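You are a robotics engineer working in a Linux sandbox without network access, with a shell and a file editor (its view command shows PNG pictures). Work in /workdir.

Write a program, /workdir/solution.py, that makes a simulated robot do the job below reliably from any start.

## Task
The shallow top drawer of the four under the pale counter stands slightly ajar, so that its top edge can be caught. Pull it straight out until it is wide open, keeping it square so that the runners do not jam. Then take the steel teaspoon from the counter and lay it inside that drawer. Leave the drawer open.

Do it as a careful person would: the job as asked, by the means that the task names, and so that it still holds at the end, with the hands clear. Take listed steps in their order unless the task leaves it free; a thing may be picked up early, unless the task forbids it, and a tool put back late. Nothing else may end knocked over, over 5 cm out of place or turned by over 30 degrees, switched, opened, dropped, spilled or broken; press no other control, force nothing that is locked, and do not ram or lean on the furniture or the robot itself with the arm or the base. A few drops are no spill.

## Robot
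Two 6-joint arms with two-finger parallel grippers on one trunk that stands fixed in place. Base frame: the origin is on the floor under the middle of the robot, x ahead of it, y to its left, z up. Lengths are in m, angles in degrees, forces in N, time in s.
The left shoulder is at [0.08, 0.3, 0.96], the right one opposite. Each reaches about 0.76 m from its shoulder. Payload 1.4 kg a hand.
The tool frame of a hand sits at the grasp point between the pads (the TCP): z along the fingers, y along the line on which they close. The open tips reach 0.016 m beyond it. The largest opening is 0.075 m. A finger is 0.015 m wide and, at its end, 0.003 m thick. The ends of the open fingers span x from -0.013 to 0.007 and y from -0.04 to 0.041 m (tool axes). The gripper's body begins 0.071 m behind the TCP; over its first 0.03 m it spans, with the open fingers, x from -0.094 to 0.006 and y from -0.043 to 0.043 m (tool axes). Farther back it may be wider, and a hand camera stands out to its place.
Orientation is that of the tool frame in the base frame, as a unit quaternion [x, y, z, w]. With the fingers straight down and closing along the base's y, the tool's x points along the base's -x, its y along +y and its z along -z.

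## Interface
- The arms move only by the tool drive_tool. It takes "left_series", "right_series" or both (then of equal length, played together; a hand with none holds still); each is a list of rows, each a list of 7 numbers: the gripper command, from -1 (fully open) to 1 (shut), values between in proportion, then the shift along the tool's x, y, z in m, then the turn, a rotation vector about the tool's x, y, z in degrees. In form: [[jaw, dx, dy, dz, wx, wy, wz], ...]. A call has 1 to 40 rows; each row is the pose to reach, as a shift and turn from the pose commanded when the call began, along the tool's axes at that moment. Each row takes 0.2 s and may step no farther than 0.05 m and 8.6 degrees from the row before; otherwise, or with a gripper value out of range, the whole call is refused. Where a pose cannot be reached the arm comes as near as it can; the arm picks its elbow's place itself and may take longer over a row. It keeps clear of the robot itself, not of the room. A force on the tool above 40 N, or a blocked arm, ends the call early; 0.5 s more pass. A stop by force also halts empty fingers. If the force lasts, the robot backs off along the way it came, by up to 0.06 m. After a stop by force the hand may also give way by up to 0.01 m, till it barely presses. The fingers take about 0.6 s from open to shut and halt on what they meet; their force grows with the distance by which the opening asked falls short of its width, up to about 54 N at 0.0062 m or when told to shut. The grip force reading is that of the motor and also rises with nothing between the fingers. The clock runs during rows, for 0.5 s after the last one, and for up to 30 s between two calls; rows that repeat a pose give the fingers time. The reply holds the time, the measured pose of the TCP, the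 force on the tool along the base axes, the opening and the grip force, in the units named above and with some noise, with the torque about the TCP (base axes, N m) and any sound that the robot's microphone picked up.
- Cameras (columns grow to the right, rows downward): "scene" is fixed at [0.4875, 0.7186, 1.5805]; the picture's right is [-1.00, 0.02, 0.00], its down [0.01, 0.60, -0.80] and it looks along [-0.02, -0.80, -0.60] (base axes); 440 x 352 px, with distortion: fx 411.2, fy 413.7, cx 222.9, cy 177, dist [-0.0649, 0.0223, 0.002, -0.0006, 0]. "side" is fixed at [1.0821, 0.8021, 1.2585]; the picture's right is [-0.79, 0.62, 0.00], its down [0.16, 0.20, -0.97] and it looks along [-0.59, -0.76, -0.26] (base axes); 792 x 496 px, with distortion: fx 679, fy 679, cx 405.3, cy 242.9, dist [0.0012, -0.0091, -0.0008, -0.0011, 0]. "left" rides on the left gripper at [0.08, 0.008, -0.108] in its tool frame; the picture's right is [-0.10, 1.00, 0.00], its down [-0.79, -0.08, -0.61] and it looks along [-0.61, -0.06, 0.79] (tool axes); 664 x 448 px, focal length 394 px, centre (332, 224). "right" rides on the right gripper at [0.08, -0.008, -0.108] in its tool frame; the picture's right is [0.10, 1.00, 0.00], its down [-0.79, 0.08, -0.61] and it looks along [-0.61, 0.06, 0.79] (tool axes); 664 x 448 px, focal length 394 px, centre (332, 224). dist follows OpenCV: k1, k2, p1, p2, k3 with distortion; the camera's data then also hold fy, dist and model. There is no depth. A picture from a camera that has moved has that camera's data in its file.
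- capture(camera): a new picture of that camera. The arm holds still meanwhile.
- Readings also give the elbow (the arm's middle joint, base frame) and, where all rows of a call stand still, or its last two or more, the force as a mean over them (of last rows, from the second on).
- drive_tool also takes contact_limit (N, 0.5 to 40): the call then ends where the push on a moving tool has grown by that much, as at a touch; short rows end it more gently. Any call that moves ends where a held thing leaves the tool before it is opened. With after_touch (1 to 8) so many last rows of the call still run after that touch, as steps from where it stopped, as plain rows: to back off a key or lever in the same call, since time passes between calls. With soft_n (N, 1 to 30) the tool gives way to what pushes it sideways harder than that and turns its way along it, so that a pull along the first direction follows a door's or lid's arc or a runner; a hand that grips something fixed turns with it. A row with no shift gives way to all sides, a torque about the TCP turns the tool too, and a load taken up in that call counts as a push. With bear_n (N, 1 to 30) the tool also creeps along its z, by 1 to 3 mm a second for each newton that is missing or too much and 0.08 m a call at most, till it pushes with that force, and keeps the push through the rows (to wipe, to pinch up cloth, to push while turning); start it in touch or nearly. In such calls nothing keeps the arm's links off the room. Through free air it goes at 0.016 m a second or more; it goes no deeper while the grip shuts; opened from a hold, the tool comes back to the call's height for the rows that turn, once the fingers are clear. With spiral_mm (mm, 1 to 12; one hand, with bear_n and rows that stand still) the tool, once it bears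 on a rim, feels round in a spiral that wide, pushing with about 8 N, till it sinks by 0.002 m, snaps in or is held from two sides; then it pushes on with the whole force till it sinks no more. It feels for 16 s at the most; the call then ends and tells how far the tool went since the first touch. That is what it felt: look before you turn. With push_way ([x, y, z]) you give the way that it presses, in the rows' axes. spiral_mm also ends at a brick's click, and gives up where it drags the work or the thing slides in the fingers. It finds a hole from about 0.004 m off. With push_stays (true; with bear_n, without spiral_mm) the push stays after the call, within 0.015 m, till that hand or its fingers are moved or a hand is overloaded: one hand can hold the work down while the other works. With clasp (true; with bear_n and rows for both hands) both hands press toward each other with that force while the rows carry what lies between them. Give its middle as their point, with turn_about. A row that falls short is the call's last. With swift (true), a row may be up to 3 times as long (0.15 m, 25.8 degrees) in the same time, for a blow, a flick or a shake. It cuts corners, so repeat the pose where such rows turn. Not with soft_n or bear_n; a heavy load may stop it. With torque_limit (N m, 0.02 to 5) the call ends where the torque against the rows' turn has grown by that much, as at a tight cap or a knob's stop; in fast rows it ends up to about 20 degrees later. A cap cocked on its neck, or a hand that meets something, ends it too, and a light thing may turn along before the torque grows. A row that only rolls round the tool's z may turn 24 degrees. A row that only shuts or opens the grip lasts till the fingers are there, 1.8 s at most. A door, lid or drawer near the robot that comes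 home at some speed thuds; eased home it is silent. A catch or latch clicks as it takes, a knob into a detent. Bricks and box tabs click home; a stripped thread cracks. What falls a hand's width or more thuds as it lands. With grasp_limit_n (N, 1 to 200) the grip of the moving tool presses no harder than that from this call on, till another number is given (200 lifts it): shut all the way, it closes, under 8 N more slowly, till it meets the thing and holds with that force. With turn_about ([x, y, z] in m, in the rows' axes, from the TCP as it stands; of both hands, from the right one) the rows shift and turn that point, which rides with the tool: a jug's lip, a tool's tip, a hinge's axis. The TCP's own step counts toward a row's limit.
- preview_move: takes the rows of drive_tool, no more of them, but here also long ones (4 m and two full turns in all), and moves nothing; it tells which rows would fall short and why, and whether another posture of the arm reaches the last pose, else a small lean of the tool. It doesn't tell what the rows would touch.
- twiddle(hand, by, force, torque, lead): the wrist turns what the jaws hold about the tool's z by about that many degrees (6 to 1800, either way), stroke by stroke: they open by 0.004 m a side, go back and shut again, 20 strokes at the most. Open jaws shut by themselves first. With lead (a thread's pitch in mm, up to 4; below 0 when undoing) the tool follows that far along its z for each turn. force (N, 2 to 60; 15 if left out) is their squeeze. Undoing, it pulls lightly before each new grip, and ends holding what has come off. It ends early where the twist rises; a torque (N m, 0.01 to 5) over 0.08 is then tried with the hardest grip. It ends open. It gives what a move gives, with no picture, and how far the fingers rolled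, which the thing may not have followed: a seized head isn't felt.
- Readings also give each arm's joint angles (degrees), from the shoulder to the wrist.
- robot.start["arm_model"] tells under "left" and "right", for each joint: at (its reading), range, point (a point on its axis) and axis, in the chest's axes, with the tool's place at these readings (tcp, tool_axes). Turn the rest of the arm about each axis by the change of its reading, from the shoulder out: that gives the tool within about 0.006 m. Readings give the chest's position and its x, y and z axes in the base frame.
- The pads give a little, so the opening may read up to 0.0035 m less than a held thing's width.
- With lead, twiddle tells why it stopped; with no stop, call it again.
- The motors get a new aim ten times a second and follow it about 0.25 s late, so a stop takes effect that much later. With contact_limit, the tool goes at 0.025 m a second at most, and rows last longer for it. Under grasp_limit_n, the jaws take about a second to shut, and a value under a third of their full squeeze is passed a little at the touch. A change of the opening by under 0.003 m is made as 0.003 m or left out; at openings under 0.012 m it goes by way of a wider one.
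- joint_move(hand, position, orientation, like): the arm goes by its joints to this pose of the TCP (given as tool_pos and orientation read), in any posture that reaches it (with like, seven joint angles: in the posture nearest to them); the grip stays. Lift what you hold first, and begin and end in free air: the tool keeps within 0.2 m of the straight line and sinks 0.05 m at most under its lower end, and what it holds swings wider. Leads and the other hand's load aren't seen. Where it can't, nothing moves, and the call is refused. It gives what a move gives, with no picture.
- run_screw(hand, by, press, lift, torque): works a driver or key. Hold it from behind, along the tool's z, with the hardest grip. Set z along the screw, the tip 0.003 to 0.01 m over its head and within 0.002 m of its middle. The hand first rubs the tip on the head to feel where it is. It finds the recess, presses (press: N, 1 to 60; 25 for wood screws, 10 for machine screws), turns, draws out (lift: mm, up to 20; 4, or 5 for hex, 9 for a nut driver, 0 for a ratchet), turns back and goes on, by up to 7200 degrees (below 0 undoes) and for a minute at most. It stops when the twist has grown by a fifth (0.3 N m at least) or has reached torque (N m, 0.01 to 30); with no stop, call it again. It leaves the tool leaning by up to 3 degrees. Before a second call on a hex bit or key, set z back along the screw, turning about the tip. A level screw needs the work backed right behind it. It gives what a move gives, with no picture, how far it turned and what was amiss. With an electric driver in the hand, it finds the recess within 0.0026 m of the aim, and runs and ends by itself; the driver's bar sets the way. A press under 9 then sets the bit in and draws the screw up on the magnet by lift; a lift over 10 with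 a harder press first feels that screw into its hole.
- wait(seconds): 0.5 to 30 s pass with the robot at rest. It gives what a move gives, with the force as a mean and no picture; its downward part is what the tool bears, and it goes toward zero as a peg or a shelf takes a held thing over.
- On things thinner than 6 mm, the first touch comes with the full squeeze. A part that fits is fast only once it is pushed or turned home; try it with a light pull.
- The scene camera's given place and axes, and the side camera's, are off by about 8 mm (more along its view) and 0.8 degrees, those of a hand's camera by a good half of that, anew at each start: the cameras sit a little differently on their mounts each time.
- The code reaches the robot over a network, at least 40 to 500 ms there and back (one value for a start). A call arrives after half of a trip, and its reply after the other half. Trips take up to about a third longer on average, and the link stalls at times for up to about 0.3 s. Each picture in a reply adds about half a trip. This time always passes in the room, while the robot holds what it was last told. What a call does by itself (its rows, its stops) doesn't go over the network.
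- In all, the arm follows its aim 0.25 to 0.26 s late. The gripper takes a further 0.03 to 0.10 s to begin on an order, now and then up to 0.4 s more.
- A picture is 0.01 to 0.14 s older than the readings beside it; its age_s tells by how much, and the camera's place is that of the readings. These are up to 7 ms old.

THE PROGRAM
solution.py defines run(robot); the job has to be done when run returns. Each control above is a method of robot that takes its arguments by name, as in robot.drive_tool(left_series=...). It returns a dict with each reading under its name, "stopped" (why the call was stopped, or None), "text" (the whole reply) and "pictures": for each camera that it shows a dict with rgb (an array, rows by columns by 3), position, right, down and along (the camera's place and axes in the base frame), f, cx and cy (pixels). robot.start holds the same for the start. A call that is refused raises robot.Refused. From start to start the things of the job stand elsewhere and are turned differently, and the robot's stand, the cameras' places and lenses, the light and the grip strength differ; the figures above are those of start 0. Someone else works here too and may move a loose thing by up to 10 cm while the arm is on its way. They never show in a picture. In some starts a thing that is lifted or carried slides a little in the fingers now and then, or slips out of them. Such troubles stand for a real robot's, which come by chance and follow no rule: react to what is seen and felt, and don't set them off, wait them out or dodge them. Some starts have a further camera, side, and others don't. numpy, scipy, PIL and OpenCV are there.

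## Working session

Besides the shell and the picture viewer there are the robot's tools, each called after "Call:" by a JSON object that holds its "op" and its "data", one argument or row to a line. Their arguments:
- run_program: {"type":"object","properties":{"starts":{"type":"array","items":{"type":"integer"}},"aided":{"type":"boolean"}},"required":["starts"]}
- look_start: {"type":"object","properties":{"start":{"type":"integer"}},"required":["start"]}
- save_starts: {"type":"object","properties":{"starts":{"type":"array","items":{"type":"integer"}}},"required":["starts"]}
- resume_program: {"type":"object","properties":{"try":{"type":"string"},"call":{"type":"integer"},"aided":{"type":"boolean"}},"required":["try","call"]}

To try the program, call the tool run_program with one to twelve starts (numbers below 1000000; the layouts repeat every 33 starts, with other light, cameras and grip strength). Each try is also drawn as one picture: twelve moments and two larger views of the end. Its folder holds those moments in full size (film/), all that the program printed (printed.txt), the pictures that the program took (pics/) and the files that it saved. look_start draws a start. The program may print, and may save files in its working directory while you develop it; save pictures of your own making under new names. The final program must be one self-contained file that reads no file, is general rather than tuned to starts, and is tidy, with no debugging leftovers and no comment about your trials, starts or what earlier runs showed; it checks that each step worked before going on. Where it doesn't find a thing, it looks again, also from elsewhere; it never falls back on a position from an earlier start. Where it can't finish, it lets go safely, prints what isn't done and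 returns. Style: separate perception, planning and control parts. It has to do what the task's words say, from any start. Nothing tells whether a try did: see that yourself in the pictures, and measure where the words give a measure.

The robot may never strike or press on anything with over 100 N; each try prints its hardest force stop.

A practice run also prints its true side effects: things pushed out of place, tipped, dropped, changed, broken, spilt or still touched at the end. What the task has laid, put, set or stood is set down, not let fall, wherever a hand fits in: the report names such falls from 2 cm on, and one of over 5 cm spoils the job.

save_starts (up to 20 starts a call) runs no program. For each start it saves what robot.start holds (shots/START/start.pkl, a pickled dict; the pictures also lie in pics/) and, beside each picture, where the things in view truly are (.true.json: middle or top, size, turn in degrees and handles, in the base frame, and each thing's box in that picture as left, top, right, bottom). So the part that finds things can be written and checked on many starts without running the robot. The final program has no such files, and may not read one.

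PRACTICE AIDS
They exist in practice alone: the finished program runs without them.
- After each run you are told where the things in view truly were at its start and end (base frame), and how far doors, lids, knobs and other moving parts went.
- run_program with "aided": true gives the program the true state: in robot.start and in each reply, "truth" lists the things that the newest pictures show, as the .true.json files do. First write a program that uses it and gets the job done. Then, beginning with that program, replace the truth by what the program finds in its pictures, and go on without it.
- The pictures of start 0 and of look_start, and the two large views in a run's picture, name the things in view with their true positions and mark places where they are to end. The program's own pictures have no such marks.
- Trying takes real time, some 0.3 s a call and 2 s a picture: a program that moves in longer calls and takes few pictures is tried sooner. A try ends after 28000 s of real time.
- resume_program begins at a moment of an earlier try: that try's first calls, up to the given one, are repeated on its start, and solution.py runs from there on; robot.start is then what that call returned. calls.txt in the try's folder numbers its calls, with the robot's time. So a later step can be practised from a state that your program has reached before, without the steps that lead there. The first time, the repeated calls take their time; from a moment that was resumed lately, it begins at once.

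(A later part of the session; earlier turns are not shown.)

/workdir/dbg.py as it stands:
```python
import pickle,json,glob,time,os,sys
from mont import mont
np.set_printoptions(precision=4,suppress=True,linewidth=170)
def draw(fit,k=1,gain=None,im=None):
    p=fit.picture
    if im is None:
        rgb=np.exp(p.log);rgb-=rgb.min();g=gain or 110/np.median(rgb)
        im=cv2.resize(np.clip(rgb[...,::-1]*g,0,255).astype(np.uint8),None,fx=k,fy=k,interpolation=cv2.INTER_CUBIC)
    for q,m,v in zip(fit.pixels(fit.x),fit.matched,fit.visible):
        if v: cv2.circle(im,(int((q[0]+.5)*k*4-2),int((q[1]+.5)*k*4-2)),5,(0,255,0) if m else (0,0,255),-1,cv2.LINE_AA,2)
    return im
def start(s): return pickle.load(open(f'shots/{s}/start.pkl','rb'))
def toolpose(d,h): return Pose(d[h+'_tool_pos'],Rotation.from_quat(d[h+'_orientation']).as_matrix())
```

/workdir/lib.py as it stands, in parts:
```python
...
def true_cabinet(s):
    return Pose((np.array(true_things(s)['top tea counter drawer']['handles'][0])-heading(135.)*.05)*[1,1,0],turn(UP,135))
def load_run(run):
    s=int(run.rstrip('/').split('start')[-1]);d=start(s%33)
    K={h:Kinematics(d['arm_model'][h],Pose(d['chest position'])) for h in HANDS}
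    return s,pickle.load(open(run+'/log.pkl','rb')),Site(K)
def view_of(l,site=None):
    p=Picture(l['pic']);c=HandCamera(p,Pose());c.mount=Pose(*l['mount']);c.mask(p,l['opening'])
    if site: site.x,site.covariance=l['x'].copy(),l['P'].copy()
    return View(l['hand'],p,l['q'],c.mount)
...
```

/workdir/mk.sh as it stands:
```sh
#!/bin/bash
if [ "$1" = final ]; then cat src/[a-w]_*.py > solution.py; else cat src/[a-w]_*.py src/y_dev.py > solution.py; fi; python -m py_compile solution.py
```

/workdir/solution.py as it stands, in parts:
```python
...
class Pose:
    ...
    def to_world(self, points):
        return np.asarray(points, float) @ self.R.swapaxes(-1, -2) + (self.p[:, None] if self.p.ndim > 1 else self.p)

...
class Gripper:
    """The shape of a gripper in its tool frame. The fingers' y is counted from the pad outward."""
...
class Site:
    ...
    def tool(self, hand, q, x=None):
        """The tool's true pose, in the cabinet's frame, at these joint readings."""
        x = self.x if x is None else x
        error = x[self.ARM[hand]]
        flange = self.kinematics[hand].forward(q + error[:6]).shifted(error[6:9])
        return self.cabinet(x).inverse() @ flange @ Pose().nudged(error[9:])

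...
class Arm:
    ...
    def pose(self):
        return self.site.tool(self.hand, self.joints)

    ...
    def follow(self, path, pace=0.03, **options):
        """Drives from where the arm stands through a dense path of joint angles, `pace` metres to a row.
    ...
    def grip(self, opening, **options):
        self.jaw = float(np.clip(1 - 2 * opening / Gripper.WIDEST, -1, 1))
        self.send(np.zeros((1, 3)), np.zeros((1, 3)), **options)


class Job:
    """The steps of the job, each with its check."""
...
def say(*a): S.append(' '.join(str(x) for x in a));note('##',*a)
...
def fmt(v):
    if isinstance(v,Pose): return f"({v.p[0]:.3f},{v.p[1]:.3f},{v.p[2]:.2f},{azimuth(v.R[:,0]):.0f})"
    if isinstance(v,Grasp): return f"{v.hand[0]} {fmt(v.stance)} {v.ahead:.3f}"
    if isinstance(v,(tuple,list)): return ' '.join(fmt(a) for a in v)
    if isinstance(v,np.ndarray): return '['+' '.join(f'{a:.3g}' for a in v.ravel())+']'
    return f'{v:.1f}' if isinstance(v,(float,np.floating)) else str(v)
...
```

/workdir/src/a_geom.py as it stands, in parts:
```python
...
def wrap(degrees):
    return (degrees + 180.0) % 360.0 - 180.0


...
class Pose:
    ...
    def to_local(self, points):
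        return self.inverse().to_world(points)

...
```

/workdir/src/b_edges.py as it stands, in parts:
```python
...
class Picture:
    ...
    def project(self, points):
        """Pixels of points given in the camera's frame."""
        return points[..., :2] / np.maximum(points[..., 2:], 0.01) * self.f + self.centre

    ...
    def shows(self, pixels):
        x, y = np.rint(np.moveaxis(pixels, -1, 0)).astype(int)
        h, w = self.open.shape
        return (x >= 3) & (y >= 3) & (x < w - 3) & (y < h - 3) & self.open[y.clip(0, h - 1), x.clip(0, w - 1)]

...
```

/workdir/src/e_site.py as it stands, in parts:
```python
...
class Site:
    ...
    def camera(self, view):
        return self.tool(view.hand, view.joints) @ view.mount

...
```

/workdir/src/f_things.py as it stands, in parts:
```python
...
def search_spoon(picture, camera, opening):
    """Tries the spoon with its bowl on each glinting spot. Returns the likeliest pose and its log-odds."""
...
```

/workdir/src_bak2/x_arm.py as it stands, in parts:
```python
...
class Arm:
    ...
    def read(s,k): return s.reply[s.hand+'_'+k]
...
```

```bash
cd /workdir && cat > hook_drop.py <<'E'

_carry=Job.carry;DROPPED=[]
def carry(job,arm,placed):
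    if DROPPED: return _carry(job,arm,placed)
    DROPPED.append(1);rng=np.random.default_rng(int(abs(arm.pose.p[1])*1e7))
    path=job.planner.carry(job.grasp,placed);mid=job.site.tool(arm.hand,path).p
    s=np.r_[0,np.cumsum(np.linalg.norm(np.diff(mid,axis=0),axis=1))];cross=s[np.argmax(mid[:,0]>0.0)]
    k=max(2,int(np.searchsorted(s,cross+rng.uniform(-.09,.06))))
    arm.follow(path[:k],pace=.02);say('DROP at',fmt(arm.pose.to_world(Gripper.PINCH_POINT)))
    arm.grip(0.015);arm.grip(0.0)
    return False
Job.carry=carry
E
./mk.sh && cat hook_drop.py >> solution.py
```

```text
(no output)
```

Call:
{"op": "run_program", "data": {
  "starts": [124,125,126,127,128,129,130,131,132,136,140,143],
  "aided": true
}}

```text
start 124: the program ran to its end; ended at 216 s after 100 calls; force stops 0; side effects: none; picture: runs/013_start124/film.png
truly, at the start (base frame, m): top tea counter drawer middle [0.886, -0.196, 0.787], slid to 0.05 (shut 0.0, open 0.475); teaspoon middle [0.618, -0.283, 0.917], turned -48.0 degrees; kitchen timer middle [0.361, -0.601, 0.927], turned -135.0 degrees; dial middle [0.361, -0.601, 0.958], turned to 0.0 degrees (shut 0.0, open 355.0); electric cooking pot heat dial middle [0.596, -0.61, 0.962], turned to 210.0 degrees (shut 210.0, open 0.0); left tea counter cupboard door middle [0.42, -0.454, 0.515], turned to 0.0 degrees (shut 0.0, open 94.0); mug middle [0.816, -0.288, 0.957], turned -115.0 degrees
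truly, at the end (base frame, m): top tea counter drawer middle [0.595, 0.095, 0.787], slid to 0.4625 (shut 0.0, open 0.475); teaspoon middle [0.511, 0.062, 0.775], turned -89.0 degrees; top tea counter drawer inside top [0.642, 0.048, 0.768], turned -135.0 degrees; dial middle [0.361, -0.601, 0.958], turned to 0.0 degrees (shut 0.0, open 355.0); kitchen timer middle [0.361, -0.601, 0.927], turned -135.0 degrees; electric cooking pot heat dial middle [0.596, -0.61, 0.962], turned to 210.0 degrees (shut 210.0, open 0.0); electric cooking pot lid middle [0.688, -0.702, 1.125], turned -135.0 degrees
truly, parts that move: top tea counter drawer slides from 0 (shut) to 475 (open) mm: 50 at the start, 50 to 462.5 on the way, 462.5 at the end; dial turns from 0 (shut) to 355 (open) degrees: 0 at the start, 0 to 0 on the way, 0 at the end; electric cooking pot heat dial turns from 210 (shut) to 0 (open) degrees: 210 at the start, 210 to 210 on the way, 210 at the end; left tea counter cupboard door turns from 0 (shut) to 94 (open) degrees: 0 at the start, 0 to 0 on the way, 0 at the end; second tea counter drawer slides from 0 (shut) to 475 (open) mm: 0 at the start, 0 to 0 on the way, 0 at the end; kettle switch turns from 0 (shut) to 14 (open) degrees: 0 at the start, 0 to 0 on the way, 0 at the end; third tea counter drawer slides from 0 (shut) to 475 (open) mm: 0 at the start, 0 to 0 on the way, 0 at the end
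                                                                                                                                                                                                                                                                                                                                                                                                                                                                                                                                                                                                                                                                                                                                                                                                                                                                                                                                                                                                                                                                                                                                                                                                                                                                                                                                                                                                                                                                                                                                                                                                                                                                                                                                                                                                                                                                                                                                                                                                                       
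pull_drawer 7 None 0.4699 goal 0.4630
find_spoon 9 (-0.067,0.252,0.91,177) mugs [-0.2 0.1 -0.16 -0.05]
approach 11 True r [-0.0642 0.254 0.91 -173 35 0] -0.000
pinch 11 True 0.0018
DROP at [-0.0423 0.246 0.955]
find_spoon 20 (-0.010,0.292,0.91,133) mugs [-0.17 -0.06 -0.2 0.1]
approach 22 True r [-0.0109 0.289 0.91 -77.1 30 0] 0.000
pinch 22 True 0.0018
carry 22 True [0.26 0.075 0.77 -66.1 30 0]
find_spoon 24 (0.261,0.082,0.77,135) mugs [-0.17 -0.06 -0.2 0.1]
measure_drawer 25 None 0.4669 +-0.0021
MB 205 t 215.6 looks 26 todo ['draw the hands clear']

start 125: the program ran to its end; ended at 207 s after 104 calls; force stops 0; side effects: none; picture: runs/013_start125/film.png
truly, at the start (base frame, m): top tea counter drawer middle [0.851, -0.161, 0.787], slid to 0.05 (shut 0.0, open 0.475); teaspoon middle [0.616, -0.163, 0.917], turned 19.0 degrees; kitchen timer middle [0.325, -0.566, 0.927], turned -135.0 degrees; dial middle [0.325, -0.566, 0.958], turned to 0.0 degrees (shut 0.0, open 355.0); electric cooking pot heat dial middle [0.561, -0.575, 0.962], turned to 210.0 degrees (shut 210.0, open 0.0); left tea counter cupboard door middle [0.385, -0.418, 0.515], turned to 0.0 degrees (shut 0.0, open 94.0)
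truly, at the end (base frame, m): top tea counter drawer middle [0.562, 0.128, 0.787], slid to 0.4587 (shut 0.0, open 0.475); teaspoon middle [0.541, -0.007, 0.775], turned 152.0 degrees; top tea counter drawer inside top [0.609, 0.081, 0.768], turned -135.0 degrees; dial middle [0.325, -0.566, 0.958], turned to 0.0 degrees (shut 0.0, open 355.0); kitchen timer middle [0.325, -0.566, 0.927], turned -135.0 degrees; electric cooking pot heat dial middle [0.561, -0.575, 0.962], turned to 210.0 degrees (shut 210.0, open 0.0); electric cooking pot lid middle [0.653, -0.667, 1.125], turned -135.0 degrees; electric cooking pot middle [0.653, -0.667, 1.005], turned -135.0 degrees
truly, parts that move: top tea counter drawer slides from 0 (shut) to 475 (open) mm: 50 at the start, 50 to 458.7 on the way, 458.7 at the end; dial turns from 0 (shut) to 355 (open) degrees: 0 at the start, 0 to 0 on the way, 0 at the end; electric cooking pot heat dial turns from 210 (shut) to 0 (open) degrees: 210 at the start, 210 to 210 on the way, 210 at the end; left tea counter cupboard door turns from 0 (shut) to 94 (open) degrees: 0 at the start, 0 to 0 on the way, 0 at the end; second tea counter drawer slides from 0 (shut) to 475 (open) mm: 0 at the start, 0 to 0 on the way, 0 at the end; kettle switch turns from 0 (shut) to 14 (open) degrees: 0 at the start, 0 to 0 on the way, 0 at the end; third tea counter drawer slides from 0 (shut) to 475 (open) mm: 0 at the start, 0 to 0 on the way, 0 at the end
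                                                                                                                                                                                                                                                                                                                                                                                                                                                                                                                                                                                                                                                                                                                                                                                                                                                                                                                                                                                                                                                                                                                                                                                                                                                                                                                                                                                                                                                                                                                                                                                                                                                                                                                                                                                                                                                                                      
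pull_drawer 7 None 0.4632 goal 0.4630
find_spoon 9 (-0.029,0.169,0.91,-115) mugs [-0.17 -0.03 -0.21 0.12]
approach 10 False r [-0.0293 0.169 0.91 -116 32.5 0] -0.000
find_spoon 15 (-0.070,0.226,0.91,-114) mugs [-0.16 -0.03 -0.21 0.12]
approach 17 True r [-0.0709 0.226 0.91 -118 30 0] -0.000
pinch 17 True 0.0048
DROP at [0.00088 0.159 0.958]
find_spoon 22 (0.076,0.109,0.77,29) mugs [-0.17 -0.03 -0.21 0.12]
approach 24 True r [0.0756 0.112 0.77 -144 30 0] 0.000
pinch 24 True 0.0016
carry 24 True [0.14 0.12 0.77 -149 30 0]
find_spoon 26 (0.140,0.114,0.77,20) mugs [-0.17 -0.03 -0.21 0.12]
measure_drawer 27 None 0.4603 +-0.0016
MB 208 t 206.5 looks 28 todo ['draw the hands clear']

start 126: the program ran to its end; ended at 336 s after 144 calls; force stops 0; side effects: teaspoon was dropped, not set down; teaspoon was let fall 19 cm into its place; picture: runs/013_start126/film.png
truly, at the start (base frame, m): top tea counter drawer middle [0.851, -0.161, 0.787], slid to 0.05 (shut 0.0, open 0.475); teaspoon middle [0.614, -0.346, 0.917], turned -159.0 degrees; kitchen timer middle [0.325, -0.566, 0.927], turned -135.0 degrees; dial middle [0.325, -0.566, 0.958], turned to 0.0 degrees (shut 0.0, open 355.0); electric cooking pot heat dial middle [0.561, -0.575, 0.962], turned to 210.0 degrees (shut 210.0, open 0.0); left tea counter cupboard door middle [0.385, -0.418, 0.515], turned to 0.0 degrees (shut 0.0, open 94.0)
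truly, at the end (base frame, m): top tea counter drawer middle [0.563, 0.128, 0.787], slid to 0.4582 (shut 0.0, open 0.475); teaspoon middle [0.478, -0.097, 0.776], turned -25.0 degrees; top tea counter drawer inside top [0.609, 0.081, 0.768], turned -135.0 degrees; dial middle [0.325, -0.566, 0.958], turned to 0.0 degrees (shut 0.0, open 355.0); kitchen timer middle [0.325, -0.566, 0.927], turned -135.0 degrees; electric cooking pot heat dial middle [0.561, -0.575, 0.962], turned to 210.0 degrees (shut 210.0, open 0.0); electric cooking pot lid middle [0.653, -0.667, 1.125], turned -135.0 degrees; electric cooking pot middle [0.653, -0.667, 1.005], turned -135.0 degrees
truly, parts that move: top tea counter drawer slides from 0 (shut) to 475 (open) mm: 50 at the start, 50 to 458.2 on the way, 458.2 at the end; dial turns from 0 (shut) to 355 (open) degrees: 0 at the start, 0 to 0 on the way, 0 at the end; electric cooking pot heat dial turns from 210 (shut) to 0 (open) degrees: 210 at the start, 210 to 210 on the way, 210 at the end; left tea counter cupboard door turns from 0 (shut) to 94 (open) degrees: 0 at the start, 0 to 0 on the way, 0 at the end; second tea counter drawer slides from 0 (shut) to 475 (open) mm: 0 at the start, 0 to 0 on the way, 0 at the end; kettle switch turns from 0 (shut) to 14 (open) degrees: 0 at the start, 0 to 0 on the way, 0 at the end; third tea counter drawer slides from 0 (shut) to 475 (open) mm: 0 at the start, 0 to 0 on the way, 0 at the end; induction plate heat dial turns from 210 (shut) to 0 (open) degrees: 210 at the start, 210 to 210 on the way, 210 at the end
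                                                                                                                                                                                                                                                                                                                                                                                                                                                                                                                                                                                                                                                                                                                                                                                                                                                                                                                                                                                                                                                                                                                                                                                                                                                                                                                                                                                                                                                                                                                                                                                                                                                                                                                                                                                                                                                                                                                                                                                                                                                                                                                                                                                                                                                     
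pull_drawer 7 None 0.4639 goal 0.4630
find_spoon 9 (-0.157,0.295,0.91,66) mugs [-0.23 0.05 -0.27 0.19]
approach 11 True r [-0.158 0.293 0.91 -119 32.5 0] 0.000
pinch 11 True 0.0022
DROP at [0.0298 0.154 0.969]
!  89.7  {'heard': 'thud'}
STUCK the teaspoon was not found
MB 195 t 335.7 looks 49 todo ['lay the teaspoon in the drawer']

start 127: the program ran to its end; ended at 309 s after 146 calls; force stops 3, the hardest at 51 N; side effects: none; picture: runs/013_start127/film.png
truly, at the start (base frame, m): top tea counter drawer middle [0.851, -0.161, 0.787], slid to 0.05 (shut 0.0, open 0.475); teaspoon middle [0.454, -0.406, 0.917], turned -166.0 degrees; kitchen timer middle [0.325, -0.566, 0.927], turned -135.0 degrees; dial middle [0.325, -0.566, 0.958], turned to 0.0 degrees (shut 0.0, open 355.0); mug middle [0.63, -0.403, 0.957], turned -115.0 degrees; electric cooking pot heat dial middle [0.561, -0.575, 0.962], turned to 210.0 degrees (shut 210.0, open 0.0); left tea counter cupboard door middle [0.385, -0.418, 0.515], turned to 0.0 degrees (shut 0.0, open 94.0); mug middle [0.7, -0.261, 0.957], turned -155.0 degrees
truly, at the end (base frame, m): top tea counter drawer middle [0.562, 0.128, 0.787], slid to 0.4593 (shut 0.0, open 0.475); teaspoon middle [0.678, 0.112, 0.775], turned 163.0 degrees; top tea counter drawer inside top [0.609, 0.081, 0.768], turned -135.0 degrees; dial middle [0.325, -0.566, 0.958], turned to 0.0 degrees (shut 0.0, open 355.0); kitchen timer middle [0.325, -0.566, 0.927], turned -135.0 degrees; electric cooking pot heat dial middle [0.561, -0.575, 0.962], turned to 210.0 degrees (shut 210.0, open 0.0); mug middle [0.63, -0.403, 0.957], turned -115.0 degrees; electric cooking pot lid middle [0.653, -0.667,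 1.125], turned -135.0 degrees; electric cooking pot middle [0.653, -0.667, 1.005], turned -135.0 degrees; mug middle [0.7, -0.261, 0.957], turned -155.0 degrees
truly, parts that move: top tea counter drawer slides from 0 (shut) to 475 (open) mm: 50 at the start, 50 to 459.8 on the way, 459.3 at the end; dial turns from 0 (shut) to 355 (open) degrees: 0 at the start, 0 to 0 on the way, 0 at the end; electric cooking pot heat dial turns from 210 (shut) to 0 (open) degrees: 210 at the start, 210 to 210 on the way, 210 at the end; left tea counter cupboard door turns from 0 (shut) to 94 (open) degrees: 0 at the start, 0 to 0 on the way, 0 at the end; second tea counter drawer slides from 0 (shut) to 475 (open) mm: 0 at the start, 0 to 0 on the way, 0 at the end; kettle switch turns from 0 (shut) to 14 (open) degrees: 0 at the start, 0 to 0 on the way, 0 at the end; third tea counter drawer slides from 0 (shut) to 475 (open) mm: 0 at the start, 0 to 0 on the way, 0 at the end
                                                                                                                                                                                                                                                                                                                                                                                                                                                                                                                                                                                                                                                                                                                                                                       
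pull_drawer 7 None 0.4670 goal 0.4630
find_spoon 11 (-0.088,0.459,0.91,60) mugs [-0.17 0.16 -0.21 0.31]
approach 13 True r [-0.0884 0.454 0.91 -126 27.5 0] 0.000
pinch 13 True 0.0059
DROP at [0.036 0.155 0.943]
find_spoon 15 (0.018,0.140,0.77,43) mugs [-0.17 0.16 -0.21 0.31]
approach 17 True l [0.0246 0.147 0.77 -163 47.5 0] 0.015
! pinch 133.8 stopped in row 4 (left hand): the force on the tool passed its limit at 51 N (the readings {'stopped in row 4 (left hand)': 'the force on the tool passed its limit at 51 N (the readings are from after 
pinch 17 False 0.0499
find_spoon 19 (0.019,0.139,0.77,42) mugs [-0.17 0.16 -0.21 0.31]
approach 21 False l [0.0273 0.149 0.77 -163 47.5 0] 0.015
find_spoon 23 (0.018,0.138,0.77,42) mugs [-0.17 0.16 -0.21 0.31]
approach 25 True l [0.0292 0.146 0.77 -162 47.5 0] 0.015
! pinch 200.6 stopped in row 3 (left hand): the force on the tool passed its limit at 40 N (the readings {'stopped in row 3 (left hand)': 'the force on the tool passed its limit at 40 N (the readings are from after 
pinch 25 False 0.0499
find_spoon 27 (0.019,0.138,0.77,42) mugs [-0.17 0.16 -0.21 0.31]
approach 29 True l [0.0293 0.147 0.77 -162 47.5 0] 0.015
! pinch 238.5 stopped in row 2 (left hand): the force on the tool passed its limit at 42 N (the readings {'stopped in row 2 (left hand)': 'the force on the tool passed its limit at 42 N (the readings are from after 
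pinch 29 False 0.0499
find_spoon 31 (0.023,0.133,0.77,39) mugs [-0.17 0.16 -0.21 0.31]
approach 33 True l [0.0341 0.143 0.77 -167 45 0] 0.015
pinch 33 True 0.0053
carry 33 True [0.14 -0.06 0.77 -152 40 0]
find_spoon 35 (0.127,-0.072,0.77,28) mugs [-0.17 0.16 -0.21 0.31]
measure_drawer 36 None 0.4593 +-0.0014
MB 216 t 309.0 looks 37 todo ['draw the hands clear']

start 128: the program ran to its end; ended at 292 s after 140 calls; force stops 0; side effects: teaspoon was let fall 5 cm into its place; picture: runs/013_start128/film.png
truly, at the start (base frame, m): top tea counter drawer middle [0.851, -0.161, 0.787], slid to 0.05 (shut 0.0, open 0.475); teaspoon middle [0.477, -0.418, 0.917], turned -60.0 degrees; kitchen timer middle [0.325, -0.566, 0.927], turned -135.0 degrees; dial middle [0.325, -0.566, 0.958], turned to 0.0 degrees (shut 0.0, open 355.0); mug middle [0.65, -0.383, 0.957], turned -115.0 degrees; electric cooking pot heat dial middle [0.561, -0.575, 0.962], turned to 210.0 degrees (shut 210.0, open 0.0); left tea counter cupboard door middle [0.385, -0.418, 0.515], turned to 0.0 degrees (shut 0.0, open 94.0); mug middle [0.721, -0.241, 0.957], turned -155.0 degrees
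truly, at the end (base frame, m): top tea counter drawer middle [0.562, 0.128, 0.787], slid to 0.4586 (shut 0.0, open 0.475); teaspoon middle [0.537, -0.195, 0.918], turned -27.0 degrees; top tea counter drawer inside top [0.609, 0.081, 0.768], turned -135.0 degrees; dial middle [0.325, -0.566, 0.958], turned to 0.0 degrees (shut 0.0, open 355.0); kitchen timer middle [0.325, -0.566, 0.927], turned -135.0 degrees; electric cooking pot heat dial middle [0.561, -0.575, 0.962], turned to 210.0 degrees (shut 210.0, open 0.0); mug middle [0.65, -0.383, 0.957], turned -115.0 degrees; electric cooking pot lid middle [0.653, -0.667, 1.125], turned -135.0 degrees; electric cooking pot middle [0.653, -0.667, 1.005], turned -135.0 degrees
truly, parts that move: top tea counter drawer slides from 0 (shut) to 475 (open) mm: 50 at the start, 50 to 458.6 on the way, 458.6 at the end; dial turns from 0 (shut) to 355 (open) degrees: 0 at the start, 0 to 0 on the way, 0 at the end; electric cooking pot heat dial turns from 210 (shut) to 0 (open) degrees: 210 at the start, 210 to 210 on the way, 210 at the end; left tea counter cupboard door turns from 0 (shut) to 94 (open) degrees: 0 at the start, 0 to 0 on the way, 0 at the end; second tea counter drawer slides from 0 (shut) to 475 (open) mm: 0 at the start, 0 to 0 on the way, 0 at the end; kettle switch turns from 0 (shut) to 14 (open) degrees: 0 at the start, 0 to 0 on the way, 0 at the end; third tea counter drawer slides from 0 (shut) to 475 (open) mm: 0 at the start, 0 to 0 on the way, 0 at the end; induction plate heat dial turns from 210 (shut) to 0 (open) degrees: 210 at the start, 210 to 210 on the way, 210 at the end
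                                                                                                                                                                                                                                                                                                                                                                                                                                                                                                                                                                                                                                                                                                                                                                                                                                                                                                                                                                                                                                                                                                                                                                                                                                                                                                                                                                                                                                                                                                                                                                                                                                                                                                                                                                                                                                                                                                                                                                                                                                                                                                                                                                                                                                                                              
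pull_drawer 7 None 0.4680 goal 0.4630
find_spoon 11 (-0.111,0.449,0.91,166) mugs [-0.16 0.13 -0.2 0.28]
approach 13 True r [-0.109 0.45 0.91 -186 27.5 0] -0.000
pinch 13 True 0.0047
DROP at [-0.0263 0.241 0.978]
STUCK the teaspoon was not found
MB 200 t 291.8 looks 51 todo ['lay the teaspoon in the drawer']

start 129: the program ran to its end; ended at 181 s after 91 calls; force stops 0; side effects: none; picture: runs/013_start129/film.png
truly, at the start (base frame, m): top tea counter drawer middle [0.922, -0.161, 0.787], slid to 0.05 (shut 0.0, open 0.475); teaspoon middle [0.482, -0.396, 0.917], turned 177.0 degrees; kitchen timer middle [0.396, -0.566, 0.927], turned -135.0 degrees; dial middle [0.396, -0.566, 0.958], turned to 0.0 degrees (shut 0.0, open 355.0); mug middle [0.683, -0.421, 0.957], turned -115.0 degrees; electric cooking pot heat dial middle [0.631, -0.575, 0.962], turned to 210.0 degrees (shut 210.0, open 0.0); mug middle [0.753, -0.279, 0.957], turned -155.0 degrees; left tea counter cupboard door middle [0.455, -0.418, 0.515], turned to 0.0 degrees (shut 0.0, open 94.0)
truly, at the end (base frame, m): top tea counter drawer middle [0.634, 0.127, 0.787], slid to 0.4569 (shut 0.0, open 0.475); teaspoon middle [0.524, 0.027, 0.775], turned 149.0 degrees; top tea counter drawer inside top [0.681, 0.08, 0.768], turned -135.0 degrees; dial middle [0.396, -0.566, 0.958], turned to 0.0 degrees (shut 0.0, open 355.0); kitchen timer middle [0.396, -0.566, 0.927], turned -135.0 degrees; electric cooking pot heat dial middle [0.631, -0.575, 0.962], turned to 210.0 degrees (shut 210.0, open 0.0); mug middle [0.683, -0.421, 0.957], turned -115.0 degrees
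truly, parts that move: top tea counter drawer slides from 0 (shut) to 475 (open) mm: 50 at the start, 50 to 456.9 on the way, 456.9 at the end; dial turns from 0 (shut) to 355 (open) degrees: 0 at the start, 0 to 0 on the way, 0 at the end; electric cooking pot heat dial turns from 210 (shut) to 0 (open) degrees: 210 at the start, 210 to 210 on the way, 210 at the end; left tea counter cupboard door turns from 0 (shut) to 94 (open) degrees: 0 at the start, 0 to 0 on the way, 0 at the end; second tea counter drawer slides from 0 (shut) to 475 (open) mm: 0 at the start, 0 to 0 on the way, 0 at the end; kettle switch turns from 0 (shut) to 14 (open) degrees: 0 at the start, 0 to 0 on the way, 0 at the end; third tea counter drawer slides from 0 (shut) to 475 (open) mm: 0 at the start, 0 to 0 on the way, 0 at the end; induction plate heat dial turns from 210 (shut) to 0 (open) degrees: 210 at the start, 210 to 210 on the way, 210 at the end
                                                                                                                                                                                                                                                                                                                                                                                                                                                                                                                                                                                                                                                                                                                                                                                                                                                                                                                                                                                                                                                                                                                                                                                                                                                                                                                                                                                                                                                                                                        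                                                                                                                                                                                                                                                                                                                                                                                  
pull_drawer 7 None 0.4606 goal 0.4630
find_spoon 14 (-0.050,0.478,0.91,41) mugs [-0.17 0.18 -0.21 0.33]
approach 16 True r [-0.0507 0.476 0.91 -138 27.5 0] 0.000
pinch 16 True 0.0059
DROP at [-0.0491 0.321 0.972]
find_spoon 18 (-0.050,0.319,0.91,33) mugs [-0.17 0.18 -0.2 0.34]
approach 20 True r [-0.0543 0.321 0.91 -143 27.5 0] 0.000
pinch 20 True 0.0051
! carry 159.0  {'right hand out of reach, approached as far as the arm can': "row 1 (row 1: the arm can't take that pose from
carry 20 True [0.22 0.15 0.77 -160 35 0]
find_spoon 22 (0.226,0.151,0.77,14) mugs [-0.17 0.18 -0.2 0.34]
measure_drawer 23 None 0.4575 +-0.0015
MB 203 t 181.2 looks 24 todo ['draw the hands clear']

start 130: the program ran to its end; ended at 335 s after 138 calls; force stops 0; side effects: teaspoon was dropped, not set down; teaspoon was let fall 19 cm into its place; picture: runs/013_start130/film.png
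truly, at the start (base frame, m): top tea counter drawer middle [0.922, -0.161, 0.787], slid to 0.05 (shut 0.0, open 0.475); teaspoon middle [0.651, -0.211, 0.917], turned -146.0 degrees; kitchen timer middle [0.396, -0.566, 0.927], turned -135.0 degrees; dial middle [0.396, -0.566, 0.958], turned to 0.0 degrees (shut 0.0, open 355.0); electric cooking pot heat dial middle [0.631, -0.575, 0.962], turned to 210.0 degrees (shut 210.0, open 0.0); left tea counter cupboard door middle [0.455, -0.418, 0.515], turned to 0.0 degrees (shut 0.0, open 94.0); mug middle [0.82, -0.283, 0.957], turned -115.0 degrees
truly, at the end (base frame, m): top tea counter drawer middle [0.63, 0.131, 0.787], slid to 0.4633 (shut 0.0, open 0.475); teaspoon middle [0.56, -0.093, 0.773], turned -27.0 degrees; top tea counter drawer inside top [0.676, 0.084, 0.768], turned -135.0 degrees; dial middle [0.396, -0.566, 0.958], turned to 0.0 degrees (shut 0.0, open 355.0); kitchen timer middle [0.396, -0.566, 0.927], turned -135.0 degrees; electric cooking pot heat dial middle [0.631, -0.575, 0.962], turned to 210.0 degrees (shut 210.0, open 0.0)
truly, parts that move: top tea counter drawer slides from 0 (shut) to 475 (open) mm: 50 at the start, 50 to 463.5 on the way, 463.3 at the end; dial turns from 0 (shut) to 355 (open) degrees: 0 at the start, 0 to 0 on the way, 0 at the end; electric cooking pot heat dial turns from 210 (shut) to 0 (open) degrees: 210 at the start, 210 to 210 on the way, 210 at the end; left tea counter cupboard door turns from 0 (shut) to 94 (open) degrees: 0 at the start, 0 to 0 on the way, 0 at the end; second tea counter drawer slides from 0 (shut) to 475 (open) mm: 0 at the start, 0 to 0 on the way, 0 at the end; kettle switch turns from 0 (shut) to 14 (open) degrees: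 0 at the start, 0 to 0 on the way, 0 at the end; third tea counter drawer slides from 0 (shut) to 475 (open) mm: 0 at the start, 0 to 0 on the way, 0 at the end; induction plate heat dial turns from 210 (shut) to 0 (open) degrees: 210 at the start, 210 to 210 on the way, 210 at the end
                                                                                                                                                                                                                                                                                                                                                                                                                                                                                                                                                                                                                                                                                                                                                                                                                                                                                                                                                                                                                                                                                                                                                                                                                                                                                                                                                                                                                                                                                                                                                                                                                                                                                                                                                                                                                                                                                                                                                                                                                                                                                                                                                                                                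                                                       
pull_drawer 7 None 0.4691 goal 0.4630
find_spoon 9 (-0.037,0.229,0.91,79) mugs [-0.16 -0 -0.2 0.14]
approach 11 True r [-0.0368 0.226 0.91 -111 37.5 0] 0.000
pinch 11 True 0.0017
DROP at [0.034 0.169 0.966]
!  100.4  {'heard': 'thud'}
STUCK the teaspoon was not found
MB 195 t 335.2 looks 45 todo ['lay the teaspoon in the drawer']

start 131: the program ran to its end; ended at 268 s after 125 calls; force stops 0; side effects: none; picture: runs/013_start131/film.png
truly, at the start (base frame, m): top tea counter drawer middle [0.886, -0.196, 0.787], slid to 0.05 (shut 0.0, open 0.475); teaspoon middle [0.563, -0.27, 0.917], turned 49.0 degrees; kitchen timer middle [0.361, -0.601, 0.927], turned -135.0 degrees; dial middle [0.361, -0.601, 0.958], turned to 0.0 degrees (shut 0.0, open 355.0); mug middle [0.707, -0.31, 0.957], turned -115.0 degrees; electric cooking pot heat dial middle [0.596, -0.61, 0.962], turned to 210.0 degrees (shut 210.0, open 0.0); left tea counter cupboard door middle [0.42, -0.454, 0.515], turned to 0.0 degrees (shut 0.0, open 94.0); mug middle [0.777, -0.169, 0.957], turned -155.0 degrees
truly, at the end (base frame, m): top tea counter drawer middle [0.597, 0.093, 0.787], slid to 0.459 (shut 0.0, open 0.475); teaspoon middle [0.556, -0.057, 0.776], turned 160.0 degrees; top tea counter drawer inside top [0.644, 0.046, 0.768], turned -135.0 degrees; dial middle [0.361, -0.601, 0.958], turned to 0.0 degrees (shut 0.0, open 355.0); kitchen timer middle [0.361, -0.601, 0.927], turned -135.0 degrees; electric cooking pot heat dial middle [0.596, -0.61, 0.962], turned to 210.0 degrees (shut 210.0, open 0.0); mug middle [0.707, -0.31, 0.957], turned -115.0 degrees; electric cooking pot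 lid middle [0.688, -0.702, 1.125], turned -135.0 degrees
truly, parts that move: top tea counter drawer slides from 0 (shut) to 475 (open) mm: 50 at the start, 50 to 459 on the way, 459 at the end; dial turns from 0 (shut) to 355 (open) degrees: 0 at the start, 0 to 0 on the way, 0 at the end; electric cooking pot heat dial turns from 210 (shut) to 0 (open) degrees: 210 at the start, 210 to 210 on the way, 210 at the end; left tea counter cupboard door turns from 0 (shut) to 94 (open) degrees: 0 at the start, 0 to 0 on the way, 0 at the end; second tea counter drawer slides from 0 (shut) to 475 (open) mm: 0 at the start, 0 to 0 on the way, 0 at the end; kettle switch turns from 0 (shut) to 14 (open) degrees: 0 at the start, 0 to 0 on the way, 0 at the end; third tea counter drawer slides from 0 (shut) to 475 (open) mm: 0 at the start, 0 to 0 on the way, 0 at the end
                                                                                                                                                                                                                                                                                                                                                                                                                                                                                                                                                                                                                                                                                                                                                                                                                                                                                                                                                                                                                                                                                                                                                                                                                                                                                                                                                                                           
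pull_drawer 7 None 0.4654 goal 0.4630
find_spoon 12 (-0.017,0.286,0.91,-85) mugs [-0.1 0.04 -0.14 0.19]
approach 14 True r [-0.0171 0.288 0.91 -92.1 27.5 0] -0.000
! pinch 118.0 stopped in row 3 (right hand): the held thing left the tool; the commanded pose is now the {'stopped in row 3 (right hand)': 'the held thing left the tool; the commanded pose is now the measured one'}
pinch 14 False 0.0
find_spoon 16 (-0.013,0.305,0.91,-91) mugs [-0.1 0.04 -0.14 0.19]
approach 17 False r [-0.0133 0.305 0.91 -98.3 27.5 0] -0.000
find_spoon 19 (-0.100,0.302,0.91,-90) mugs [-0.1 0.04 -0.14 0.19]
approach 21 False r [-0.101 0.304 0.91 -105 35 0] -0.000
find_spoon 23 (-0.100,0.301,0.91,-90) mugs [-0.1 0.04 -0.14 0.19]
approach 25 True r [-0.0996 0.293 0.91 -105 35 0] -0.000
pinch 25 True 0.0043
DROP at [0.00794 0.158 0.943]
find_spoon 27 (0.074,0.155,0.77,19) mugs [-0.1 0.04 -0.14 0.19]
approach 29 True r [0.0719 0.153 0.77 -161 30 0] 0.000
pinch 29 True 0.005
carry 29 True [0.14 0.135 0.77 -154 30 0]
find_spoon 32 (0.144,0.136,0.77,20) mugs [-0.1 0.04 -0.14 0.19]
measure_drawer 33 None 0.4629 +-0.0019
MB 214 t 268.0 looks 34 todo ['draw the hands clear']

start 132: the program ran to its end; ended at 154 s after 84 calls; force stops 0; side effects: none; picture: runs/013_start132/film.png
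truly, at the start (base frame, m): top tea counter drawer middle [0.886, -0.196, 0.787], slid to 0.05 (shut 0.0, open 0.475); teaspoon middle [0.626, -0.267, 0.917], turned -86.0 degrees; kitchen timer middle [0.361, -0.601, 0.927], turned -135.0 degrees; dial middle [0.361, -0.601, 0.958], turned to 0.0 degrees (shut 0.0, open 355.0); electric cooking pot heat dial middle [0.596, -0.61, 0.962], turned to 210.0 degrees (shut 210.0, open 0.0); mug middle [0.771, -0.332, 0.957], turned -115.0 degrees; left tea counter cupboard door middle [0.42, -0.454, 0.515], turned to 0.0 degrees (shut 0.0, open 94.0)
truly, at the end (base frame, m): top tea counter drawer middle [0.597, 0.093, 0.787], slid to 0.4598 (shut 0.0, open 0.475); teaspoon middle [0.541, -0.068, 0.775], turned 136.0 degrees; top tea counter drawer inside top [0.644, 0.047, 0.768], turned -135.0 degrees; dial middle [0.361, -0.601, 0.958], turned to 0.0 degrees (shut 0.0, open 355.0); kitchen timer middle [0.361, -0.601, 0.927], turned -135.0 degrees; electric cooking pot heat dial middle [0.596, -0.61, 0.962], turned to 210.0 degrees (shut 210.0, open 0.0)
truly, parts that move: top tea counter drawer slides from 0 (shut) to 475 (open) mm: 50 at the start, 50 to 459.8 on the way, 459.8 at the end; dial turns from 0 (shut) to 355 (open) degrees: 0 at the start, 0 to 0 on the way, 0 at the end; electric cooking pot heat dial turns from 210 (shut) to 0 (open) degrees: 210 at the start, 210 to 210 on the way, 210 at the end; left tea counter cupboard door turns from 0 (shut) to 94 (open) degrees: 0 at the start, 0 to 0 on the way, 0 at the end; second tea counter drawer slides from 0 (shut) to 475 (open) mm: 0 at the start, 0 to 0 on the way, 0 at the end; kettle switch turns from 0 (shut) to 14 (open) degrees: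 0 at the start, 0 to 0 on the way, 0 at the end; third tea counter drawer slides from 0 (shut) to 475 (open) mm: 0 at the start, 0 to 0 on the way, 0 at the end
                                                                                                                                                                                                                                                                                                                                                                                                                                                                                                                                                                                                                                                                                                                                                                                                                                                                                                                                                                                                                                                                                                                                                                                                                                                                                                                                                                                                                                                                                                                                                                                                                                                                                                                                                                                                                                                                                                                                                                                                                               
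pull_drawer 7 None 0.4673 goal 0.4630
find_spoon 9 (-0.059,0.235,0.91,140) mugs [-0.2 0.16 -0.16 0.02]
approach 11 True r [-0.0709 0.233 0.91 -182 40 0] -0.000
pinch 11 True 0.0019
DROP at [0.036 0.192 0.942]
find_spoon 13 (0.102,0.203,0.77,-3) mugs [-0.2 0.16 -0.16 0.02]
approach 15 True l [0.0955 0.203 0.77 -207 42.5 0] 0.000
pinch 15 True 0.0022
carry 15 True [0.14 0.15 0.77 -202 40 0]
find_spoon 17 (0.144,0.153,0.77,1) mugs [-0.2 0.16 -0.16 0.02]
measure_drawer 18 None 0.4596 +-0.0015
MB 198 t 153.9 looks 19 todo ['draw the hands clear']

start 136: the program ran to its end; ended at 136 s after 79 calls; force stops 0; side effects: none; picture: runs/013_start136/film.png
truly, at the start (base frame, m): top tea counter drawer middle [0.851, -0.161, 0.787], slid to 0.05 (shut 0.0, open 0.475); teaspoon middle [0.575, -0.258, 0.917], turned -29.0 degrees; kitchen timer middle [0.325, -0.566, 0.927], turned -135.0 degrees; dial middle [0.325, -0.566, 0.958], turned to 0.0 degrees (shut 0.0, open 355.0); mug middle [0.649, -0.383, 0.957], turned -115.0 degrees; electric cooking pot heat dial middle [0.561, -0.575, 0.962], turned to 210.0 degrees (shut 210.0, open 0.0); left tea counter cupboard door middle [0.385, -0.418, 0.515], turned to 0.0 degrees (shut 0.0, open 94.0); mug middle [0.72, -0.242, 0.957], turned -155.0 degrees
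truly, at the end (base frame, m): top tea counter drawer middle [0.562, 0.128, 0.787], slid to 0.4594 (shut 0.0, open 0.475); teaspoon middle [0.517, -0.023, 0.775], turned -43.0 degrees; top tea counter drawer inside top [0.609, 0.082, 0.768], turned -135.0 degrees; dial middle [0.325, -0.566, 0.958], turned to 0.0 degrees (shut 0.0, open 355.0); kitchen timer middle [0.325, -0.566, 0.927], turned -135.0 degrees; electric cooking pot heat dial middle [0.561, -0.575, 0.962], turned to 210.0 degrees (shut 210.0, open 0.0); mug middle [0.649, -0.383, 0.957], turned -115.0 degrees; electric cooking pot lid middle [0.653, -0.667, 1.125], turned -135.0 degrees; electric cooking pot middle [0.653, -0.667, 1.005], turned -135.0 degrees; mug middle [0.72, -0.242, 0.957], turned -155.0 degrees
truly, parts that move: top tea counter drawer slides from 0 (shut) to 475 (open) mm: 50 at the start, 50 to 459.4 on the way, 459.4 at the end; dial turns from 0 (shut) to 355 (open) degrees: 0 at the start, 0 to 0 on the way, 0 at the end; electric cooking pot heat dial turns from 210 (shut) to 0 (open) degrees: 210 at the start, 210 to 210 on the way, 210 at the end; left tea counter cupboard door turns from 0 (shut) to 94 (open) degrees: 0 at the start, 0 to 0 on the way, 0 at the end; second tea counter drawer slides from 0 (shut) to 475 (open) mm: 0 at the start, 0 to 0 on the way, 0 at the end; kettle switch turns from 0 (shut) to 14 (open) degrees: 0 at the start, 0 to 0 on the way, 0 at the end; third tea counter drawer slides from 0 (shut) to 475 (open) mm: 0 at the start, 0 to 0 on the way, 0 at the end
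                                                                                                                                                                                                                                                                                                                                                                                                                                                                                                                                                                                                                                                                                                                                                                                                                                                                                                                                                                                                                                                                                                                                                                                                                                                                                                                                                                                                                                                                                                                                                                                                                                                                                                                                                                                                                                                                                                                                                                                                                  
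pull_drawer 7 None 0.4655 goal 0.4630
find_spoon 9 (-0.064,0.274,0.91,-164) mugs [-0.16 0.14 -0.2 0.29]
approach 11 True r [-0.0668 0.276 0.91 -156 27.5 0] -0.000
pinch 11 True 0.005
DROP at [-0.039 0.262 0.964]
find_spoon 13 (-0.045,0.287,0.91,-170) mugs [-0.17 0.14 -0.21 0.29]
approach 15 True r [-0.0461 0.289 0.91 -161 27.5 0] -0.000
pinch 15 True 0.004
carry 15 True [0.14 0.135 0.77 -165 25 0]
find_spoon 17 (0.146,0.139,0.77,-178) mugs [-0.16 0.14 -0.21 0.29]
measure_drawer 18 None 0.4616 +-0.0016
MB 198 t 136.2 looks 19 todo ['draw the hands clear']

start 140: the program ran to its end; ended at 241 s after 122 calls; force stops 1, the hardest at 40 N; side effects: none; picture: runs/013_start140/film.png
truly, at the start (base frame, m): top tea counter drawer middle [0.851, -0.09, 0.787], slid to 0.05 (shut 0.0, open 0.475); teaspoon middle [0.486, -0.32, 0.917], turned -23.0 degrees; kitchen timer middle [0.325, -0.495, 0.927], turned -135.0 degrees; dial middle [0.325, -0.495, 0.958], turned to 0.0 degrees (shut 0.0, open 355.0); electric cooking pot heat dial middle [0.561, -0.504, 0.962], turned to 210.0 degrees (shut 210.0, open 0.0); mug middle [0.67, -0.292, 0.957], turned -115.0 degrees; left tea counter cupboard door middle [0.385, -0.348, 0.515], turned to 0.0 degrees (shut 0.0, open 94.0)
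truly, at the end (base frame, m): top tea counter drawer middle [0.563, 0.198, 0.787], slid to 0.4575 (shut 0.0, open 0.475); teaspoon middle [0.503, 0.042, 0.775], turned -4.0 degrees; top tea counter drawer inside top [0.61, 0.151, 0.768], turned -135.0 degrees; dial middle [0.325, -0.495, 0.958], turned to 0.0 degrees (shut 0.0, open 355.0); kitchen timer middle [0.325, -0.495, 0.927], turned -135.0 degrees; electric cooking pot heat dial middle [0.561, -0.504, 0.962], turned to 210.0 degrees (shut 210.0, open 0.0); electric cooking pot lid middle [0.653, -0.596, 1.125], turned -135.0 degrees; electric cooking pot middle [0.653, -0.596, 1.005], turned -135.0 degrees; mug middle [0.67, -0.292, 0.957], turned -115.0 degrees; induction plate heat dial middle [0.119, -0.77, 0.947], turned to 210.0 degrees (shut 210.0, open 0.0); induction plate middle [0.3, -0.838, 0.942], turned -135.0 degrees
truly, parts that move: top tea counter drawer slides from 0 (shut) to 475 (open) mm: 50 at the start, 50 to 457.6 on the way, 457.5 at the end; dial turns from 0 (shut) to 355 (open) degrees: 0 at the start, 0 to 0 on the way, 0 at the end; electric cooking pot heat dial turns from 210 (shut) to 0 (open) degrees: 210 at the start, 210 to 210 on the way, 210 at the end; left tea counter cupboard door turns from 0 (shut) to 94 (open) degrees: 0 at the start, 0 to 0 on the way, 0 at the end; induction plate heat dial turns from 210 (shut) to 0 (open) degrees: 210 at the start, 210 to 210 on the way, 210 at the end; second tea counter drawer slides from 0 (shut) to 475 (open) mm: 0 at the start, 0 to 0 on the way, 0 at the end; kettle switch turns from 0 (shut) to 14 (open) degrees: 0 at the start, 0 to 0 on the way, 0 at the end; third tea counter drawer slides from 0 (shut) to 475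 (open) mm: 0 at the start, 0 to 0 on the way, 0 at the end
                                                                                                                                                                                                                                                                                                                                                                                                                                                                                                                                                                                                                                                                                                                                                                                                                                                                                                                                                                                                                                                                                                                                                                                                                                                                                                                                                                                                                                                                                       
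pull_drawer 7 None 0.4638 goal 0.4630
find_spoon 11 (-0.096,0.426,0.91,-157) mugs [-0.16 0.11 -0.21 0.25]
approach 13 True r [-0.0973 0.43 0.91 -153 27.5 0] -0.000
pinch 13 True 0.0048
DROP at [-0.00136 0.206 0.971]
!  97.2  {'heard': 'thud'}
find_spoon 15 (0.063,0.160,0.77,-42) mugs [-0.16 0.11 -0.21 0.25]
approach 17 True l [0.0533 0.156 0.77 -208 35 0] 0.000
! pinch 129.7 stopped in row 1 (left hand): the force on the tool passed its limit at 40 N (the readings {'stopped in row 1 (left hand)': 'the force on the tool passed its limit at 40 N (the readings are from after 
pinch 17 False 0.0
find_spoon 20 (0.105,0.174,0.77,-108) mugs [-0.16 0.11 -0.21 0.25]
approach 21 False r [0.101 0.159 0.77 -97.2 25 0] -0.015
find_spoon 24 (0.104,0.172,0.77,-109) mugs [-0.16 0.11 -0.21 0.25]
approach 26 True r [0.0994 0.158 0.77 -102 25 0] -0.015
pinch 26 True 0.0013
carry 26 True [0.14 0.15 0.77 -158 35 0]
find_spoon 28 (0.152,0.149,0.77,-139) mugs [-0.16 0.11 -0.21 0.25]
measure_drawer 29 None 0.4597 +-0.0016
MB 208 t 241.4 looks 30 todo ['draw the hands clear']

start 143: the program ran to its end; ended at 837 s after 336 calls; force stops 1, the hardest at 40 N; side effects: teaspoon was dropped, not set down; teaspoon was let fall 17 cm into its place; picture: runs/013_start143/film.png
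truly, at the start (base frame, m): top tea counter drawer middle [0.886, -0.196, 0.787], slid to 0.05 (shut 0.0, open 0.475); teaspoon middle [0.542, -0.354, 0.917], turned -3.0 degrees; kitchen timer middle [0.361, -0.601, 0.927], turned -135.0 degrees; dial middle [0.361, -0.601, 0.958], turned to 0.0 degrees (shut 0.0, open 355.0); mug middle [0.699, -0.404, 0.957], turned -115.0 degrees; electric cooking pot heat dial middle [0.596, -0.61, 0.962], turned to 210.0 degrees (shut 210.0, open 0.0); mug middle [0.769, -0.263, 0.957], turned -155.0 degrees; left tea counter cupboard door middle [0.42, -0.454, 0.515], turned to 0.0 degrees (shut 0.0, open 94.0)
truly, at the end (base frame, m): top tea counter drawer middle [0.613, 0.077, 0.787], slid to 0.4367 (shut 0.0, open 0.475); teaspoon middle [0.622, -0.241, 0.775], turned 151.0 degrees; top tea counter drawer inside top [0.66, 0.03, 0.768], turned -135.0 degrees; dial middle [0.361, -0.601, 0.958], turned to 0.0 degrees (shut 0.0, open 355.0); kitchen timer middle [0.361, -0.601, 0.927], turned -135.0 degrees; electric cooking pot heat dial middle [0.596, -0.61, 0.962], turned to 210.0 degrees (shut 210.0, open 0.0); mug middle [0.699, -0.404, 0.957], turned -115.0 degrees
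truly, parts that move: top tea counter drawer slides from 0 (shut) to 475 (open) mm: 50 at the start, 50 to 466 on the way, 436.7 at the end; dial turns from 0 (shut) to 355 (open) degrees: 0 at the start, 0 to 0 on the way, 0 at the end; electric cooking pot heat dial turns from 210 (shut) to 0 (open) degrees: 210 at the start, 210 to 210 on the way, 210 at the end; left tea counter cupboard door turns from 0 (shut) to 94 (open) degrees: 0 at the start, 0 to 0 on the way, 0 at the end; second tea counter drawer slides from 0 (shut) to 475 (open) mm: 0 at the start, 0 to 0 on the way, 0 at the end; kettle switch turns from 0 (shut) to 14 (open) degrees: 0 at the start, 0 to 0 on the way, 0 at the end; third tea counter drawer slides from 0 (shut) to 475 (open) mm: 0 at the start, 0 to 0 on the way, 0 at the end; induction plate heat dial turns from 210 (shut) to 0 (open) degrees: 210 at the start, 210 to 210 on the way, 210 at the end
                                                                                                                                                                                                                                                                                                                                                                                                                                                                                                                                                                                                                                                                                                                                                                                                                                                                                                                                                                                                                                                                                                                                                                                                                                                                                                                                                                                                                                                                                                          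                                                  
pull_drawer 7 None 0.4712 goal 0.4630
find_spoon 11 (-0.061,0.359,0.91,-137) mugs [-0.17 0.11 -0.2 0.26]
approach 12 False r [-0.0612 0.359 0.91 -137 27.5 0] -0.000
find_spoon 14 (-0.074,0.421,0.91,-136) mugs [-0.17 0.11 -0.2 0.26]
approach 16 True r [-0.0802 0.417 0.91 -139 27.5 0] -0.000
pinch 16 True 0.0043
DROP at [0.0323 0.196 0.953]
find_spoon 55 (-0.007,0.218,0.77,16) mugs [-0.17 0.11 -0.21 0.26]
approach 56 False r [0.0384 0.231 0.77 -153 32.5 -15] 0.047
find_spoon 87 (-0.006,0.218,0.77,16) mugs [-0.17 0.11 -0.21 0.26]
approach 89 True r [0.0389 0.231 0.77 -153 32.5 -15] 0.047
! pinch 631.8 stopped in row 5 (right hand): the force on the tool passed its limit at 40 N (the reading {'stopped in row 5 (right hand)': 'the force on the tool passed its limit at 40 N (the readings are from after
pinch 89 False 0.0496
find_spoon 122 (-0.034,0.218,0.77,16) mugs [-0.17 0.11 -0.21 0.26]
STUCK the teaspoon lies out of reach
MB 315 t 836.8 looks 123 todo ['lay the teaspoon in the drawer']
```

```bash
cd /workdir && cat > t37.py <<'E'
exec(open('lib.py').read())
# crops of the spoon in all views after a given index
rows=[]
for run,first in eval(sys.argv[1]):
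    s,L,site=load_run('runs/'+run);C=true_cabinet(s);ims=[];last=None
    for i,l in enumerate(L):
        t=[t for t in l['truth'] if t['name']=='teaspoon']
        if i<first or not t: continue
        t=t[0];c=C.to_local(t['centre'])
        if last is None or np.linalg.norm(c-last)>.002: print(run,i,c.round(3),wrap(t['yaw']-135),t['tilt'],t.get('size'));last=c
        v=view_of(l,site);cam=site.camera(v);px=v.picture.project(cam.to_local(c))
        if not v.picture.shows(px) or len(ims)>=8: continue
        rgb=l['pic']['rgb'];im=cv2.getRectSubPix(np.ascontiguousarray(rgb[...,::-1]),(200,200),tuple(map(float,px)))
        im=np.uint8(np.clip(im*(130./np.median(im)),0,255));p,o=search_spoon(v.picture,cam,site.opening)
        cv2.putText(im,f"{s}.{i} {o:.1f} {'hit' if p is not None and np.linalg.norm(p.p[:2]-c[:2])<.02 else 'miss'}",(3,14),0,.5,(0,0,255));ims.append(im)
    rows.append(np.concatenate(ims+[np.zeros((200,200,3),np.uint8)]*(8-len(ims)),1))
cv2.imwrite('v/a.png',np.concatenate(rows))
E
python t37.py "[('013_start126',12),('013_start128',14),('013_start130',12),('013_start143',17),('013_start124',12),('013_start125',18)]"
```

```text
013_start126 12 [0.114 0.218 0.776] -160.0 176 [0.14, 0.029, 0.014]
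013_start128 14 [0.003 0.246 0.918] -162.0 176 [0.14, 0.029, 0.014]
013_start130 12 [0.109 0.208 0.773] -162.0 150 [0.14, 0.029, 0.014]
013_start143 17 [-0.011  0.219  0.775] 16.0 0 [0.14, 0.029, 0.014]
013_start143 89 [-0.026  0.218  0.775] 16.0 0 [0.14, 0.029, 0.014]
013_start143 90 [-0.04   0.218  0.775] 16.0 0 [0.14, 0.029, 0.014]
013_start124 12 [-0.014  0.296  0.918] 144.0 176 [0.14, 0.029, 0.014]
013_start124 23 [0.253 0.083 0.775] 136.0 18 [0.14, 0.029, 0.014]
013_start125 18 [0.07  0.105 0.776] 22.0 176 [0.14, 0.029, 0.014]
013_start125 25 [0.133 0.11  0.775] 17.0 13 [0.14, 0.029, 0.014]
```

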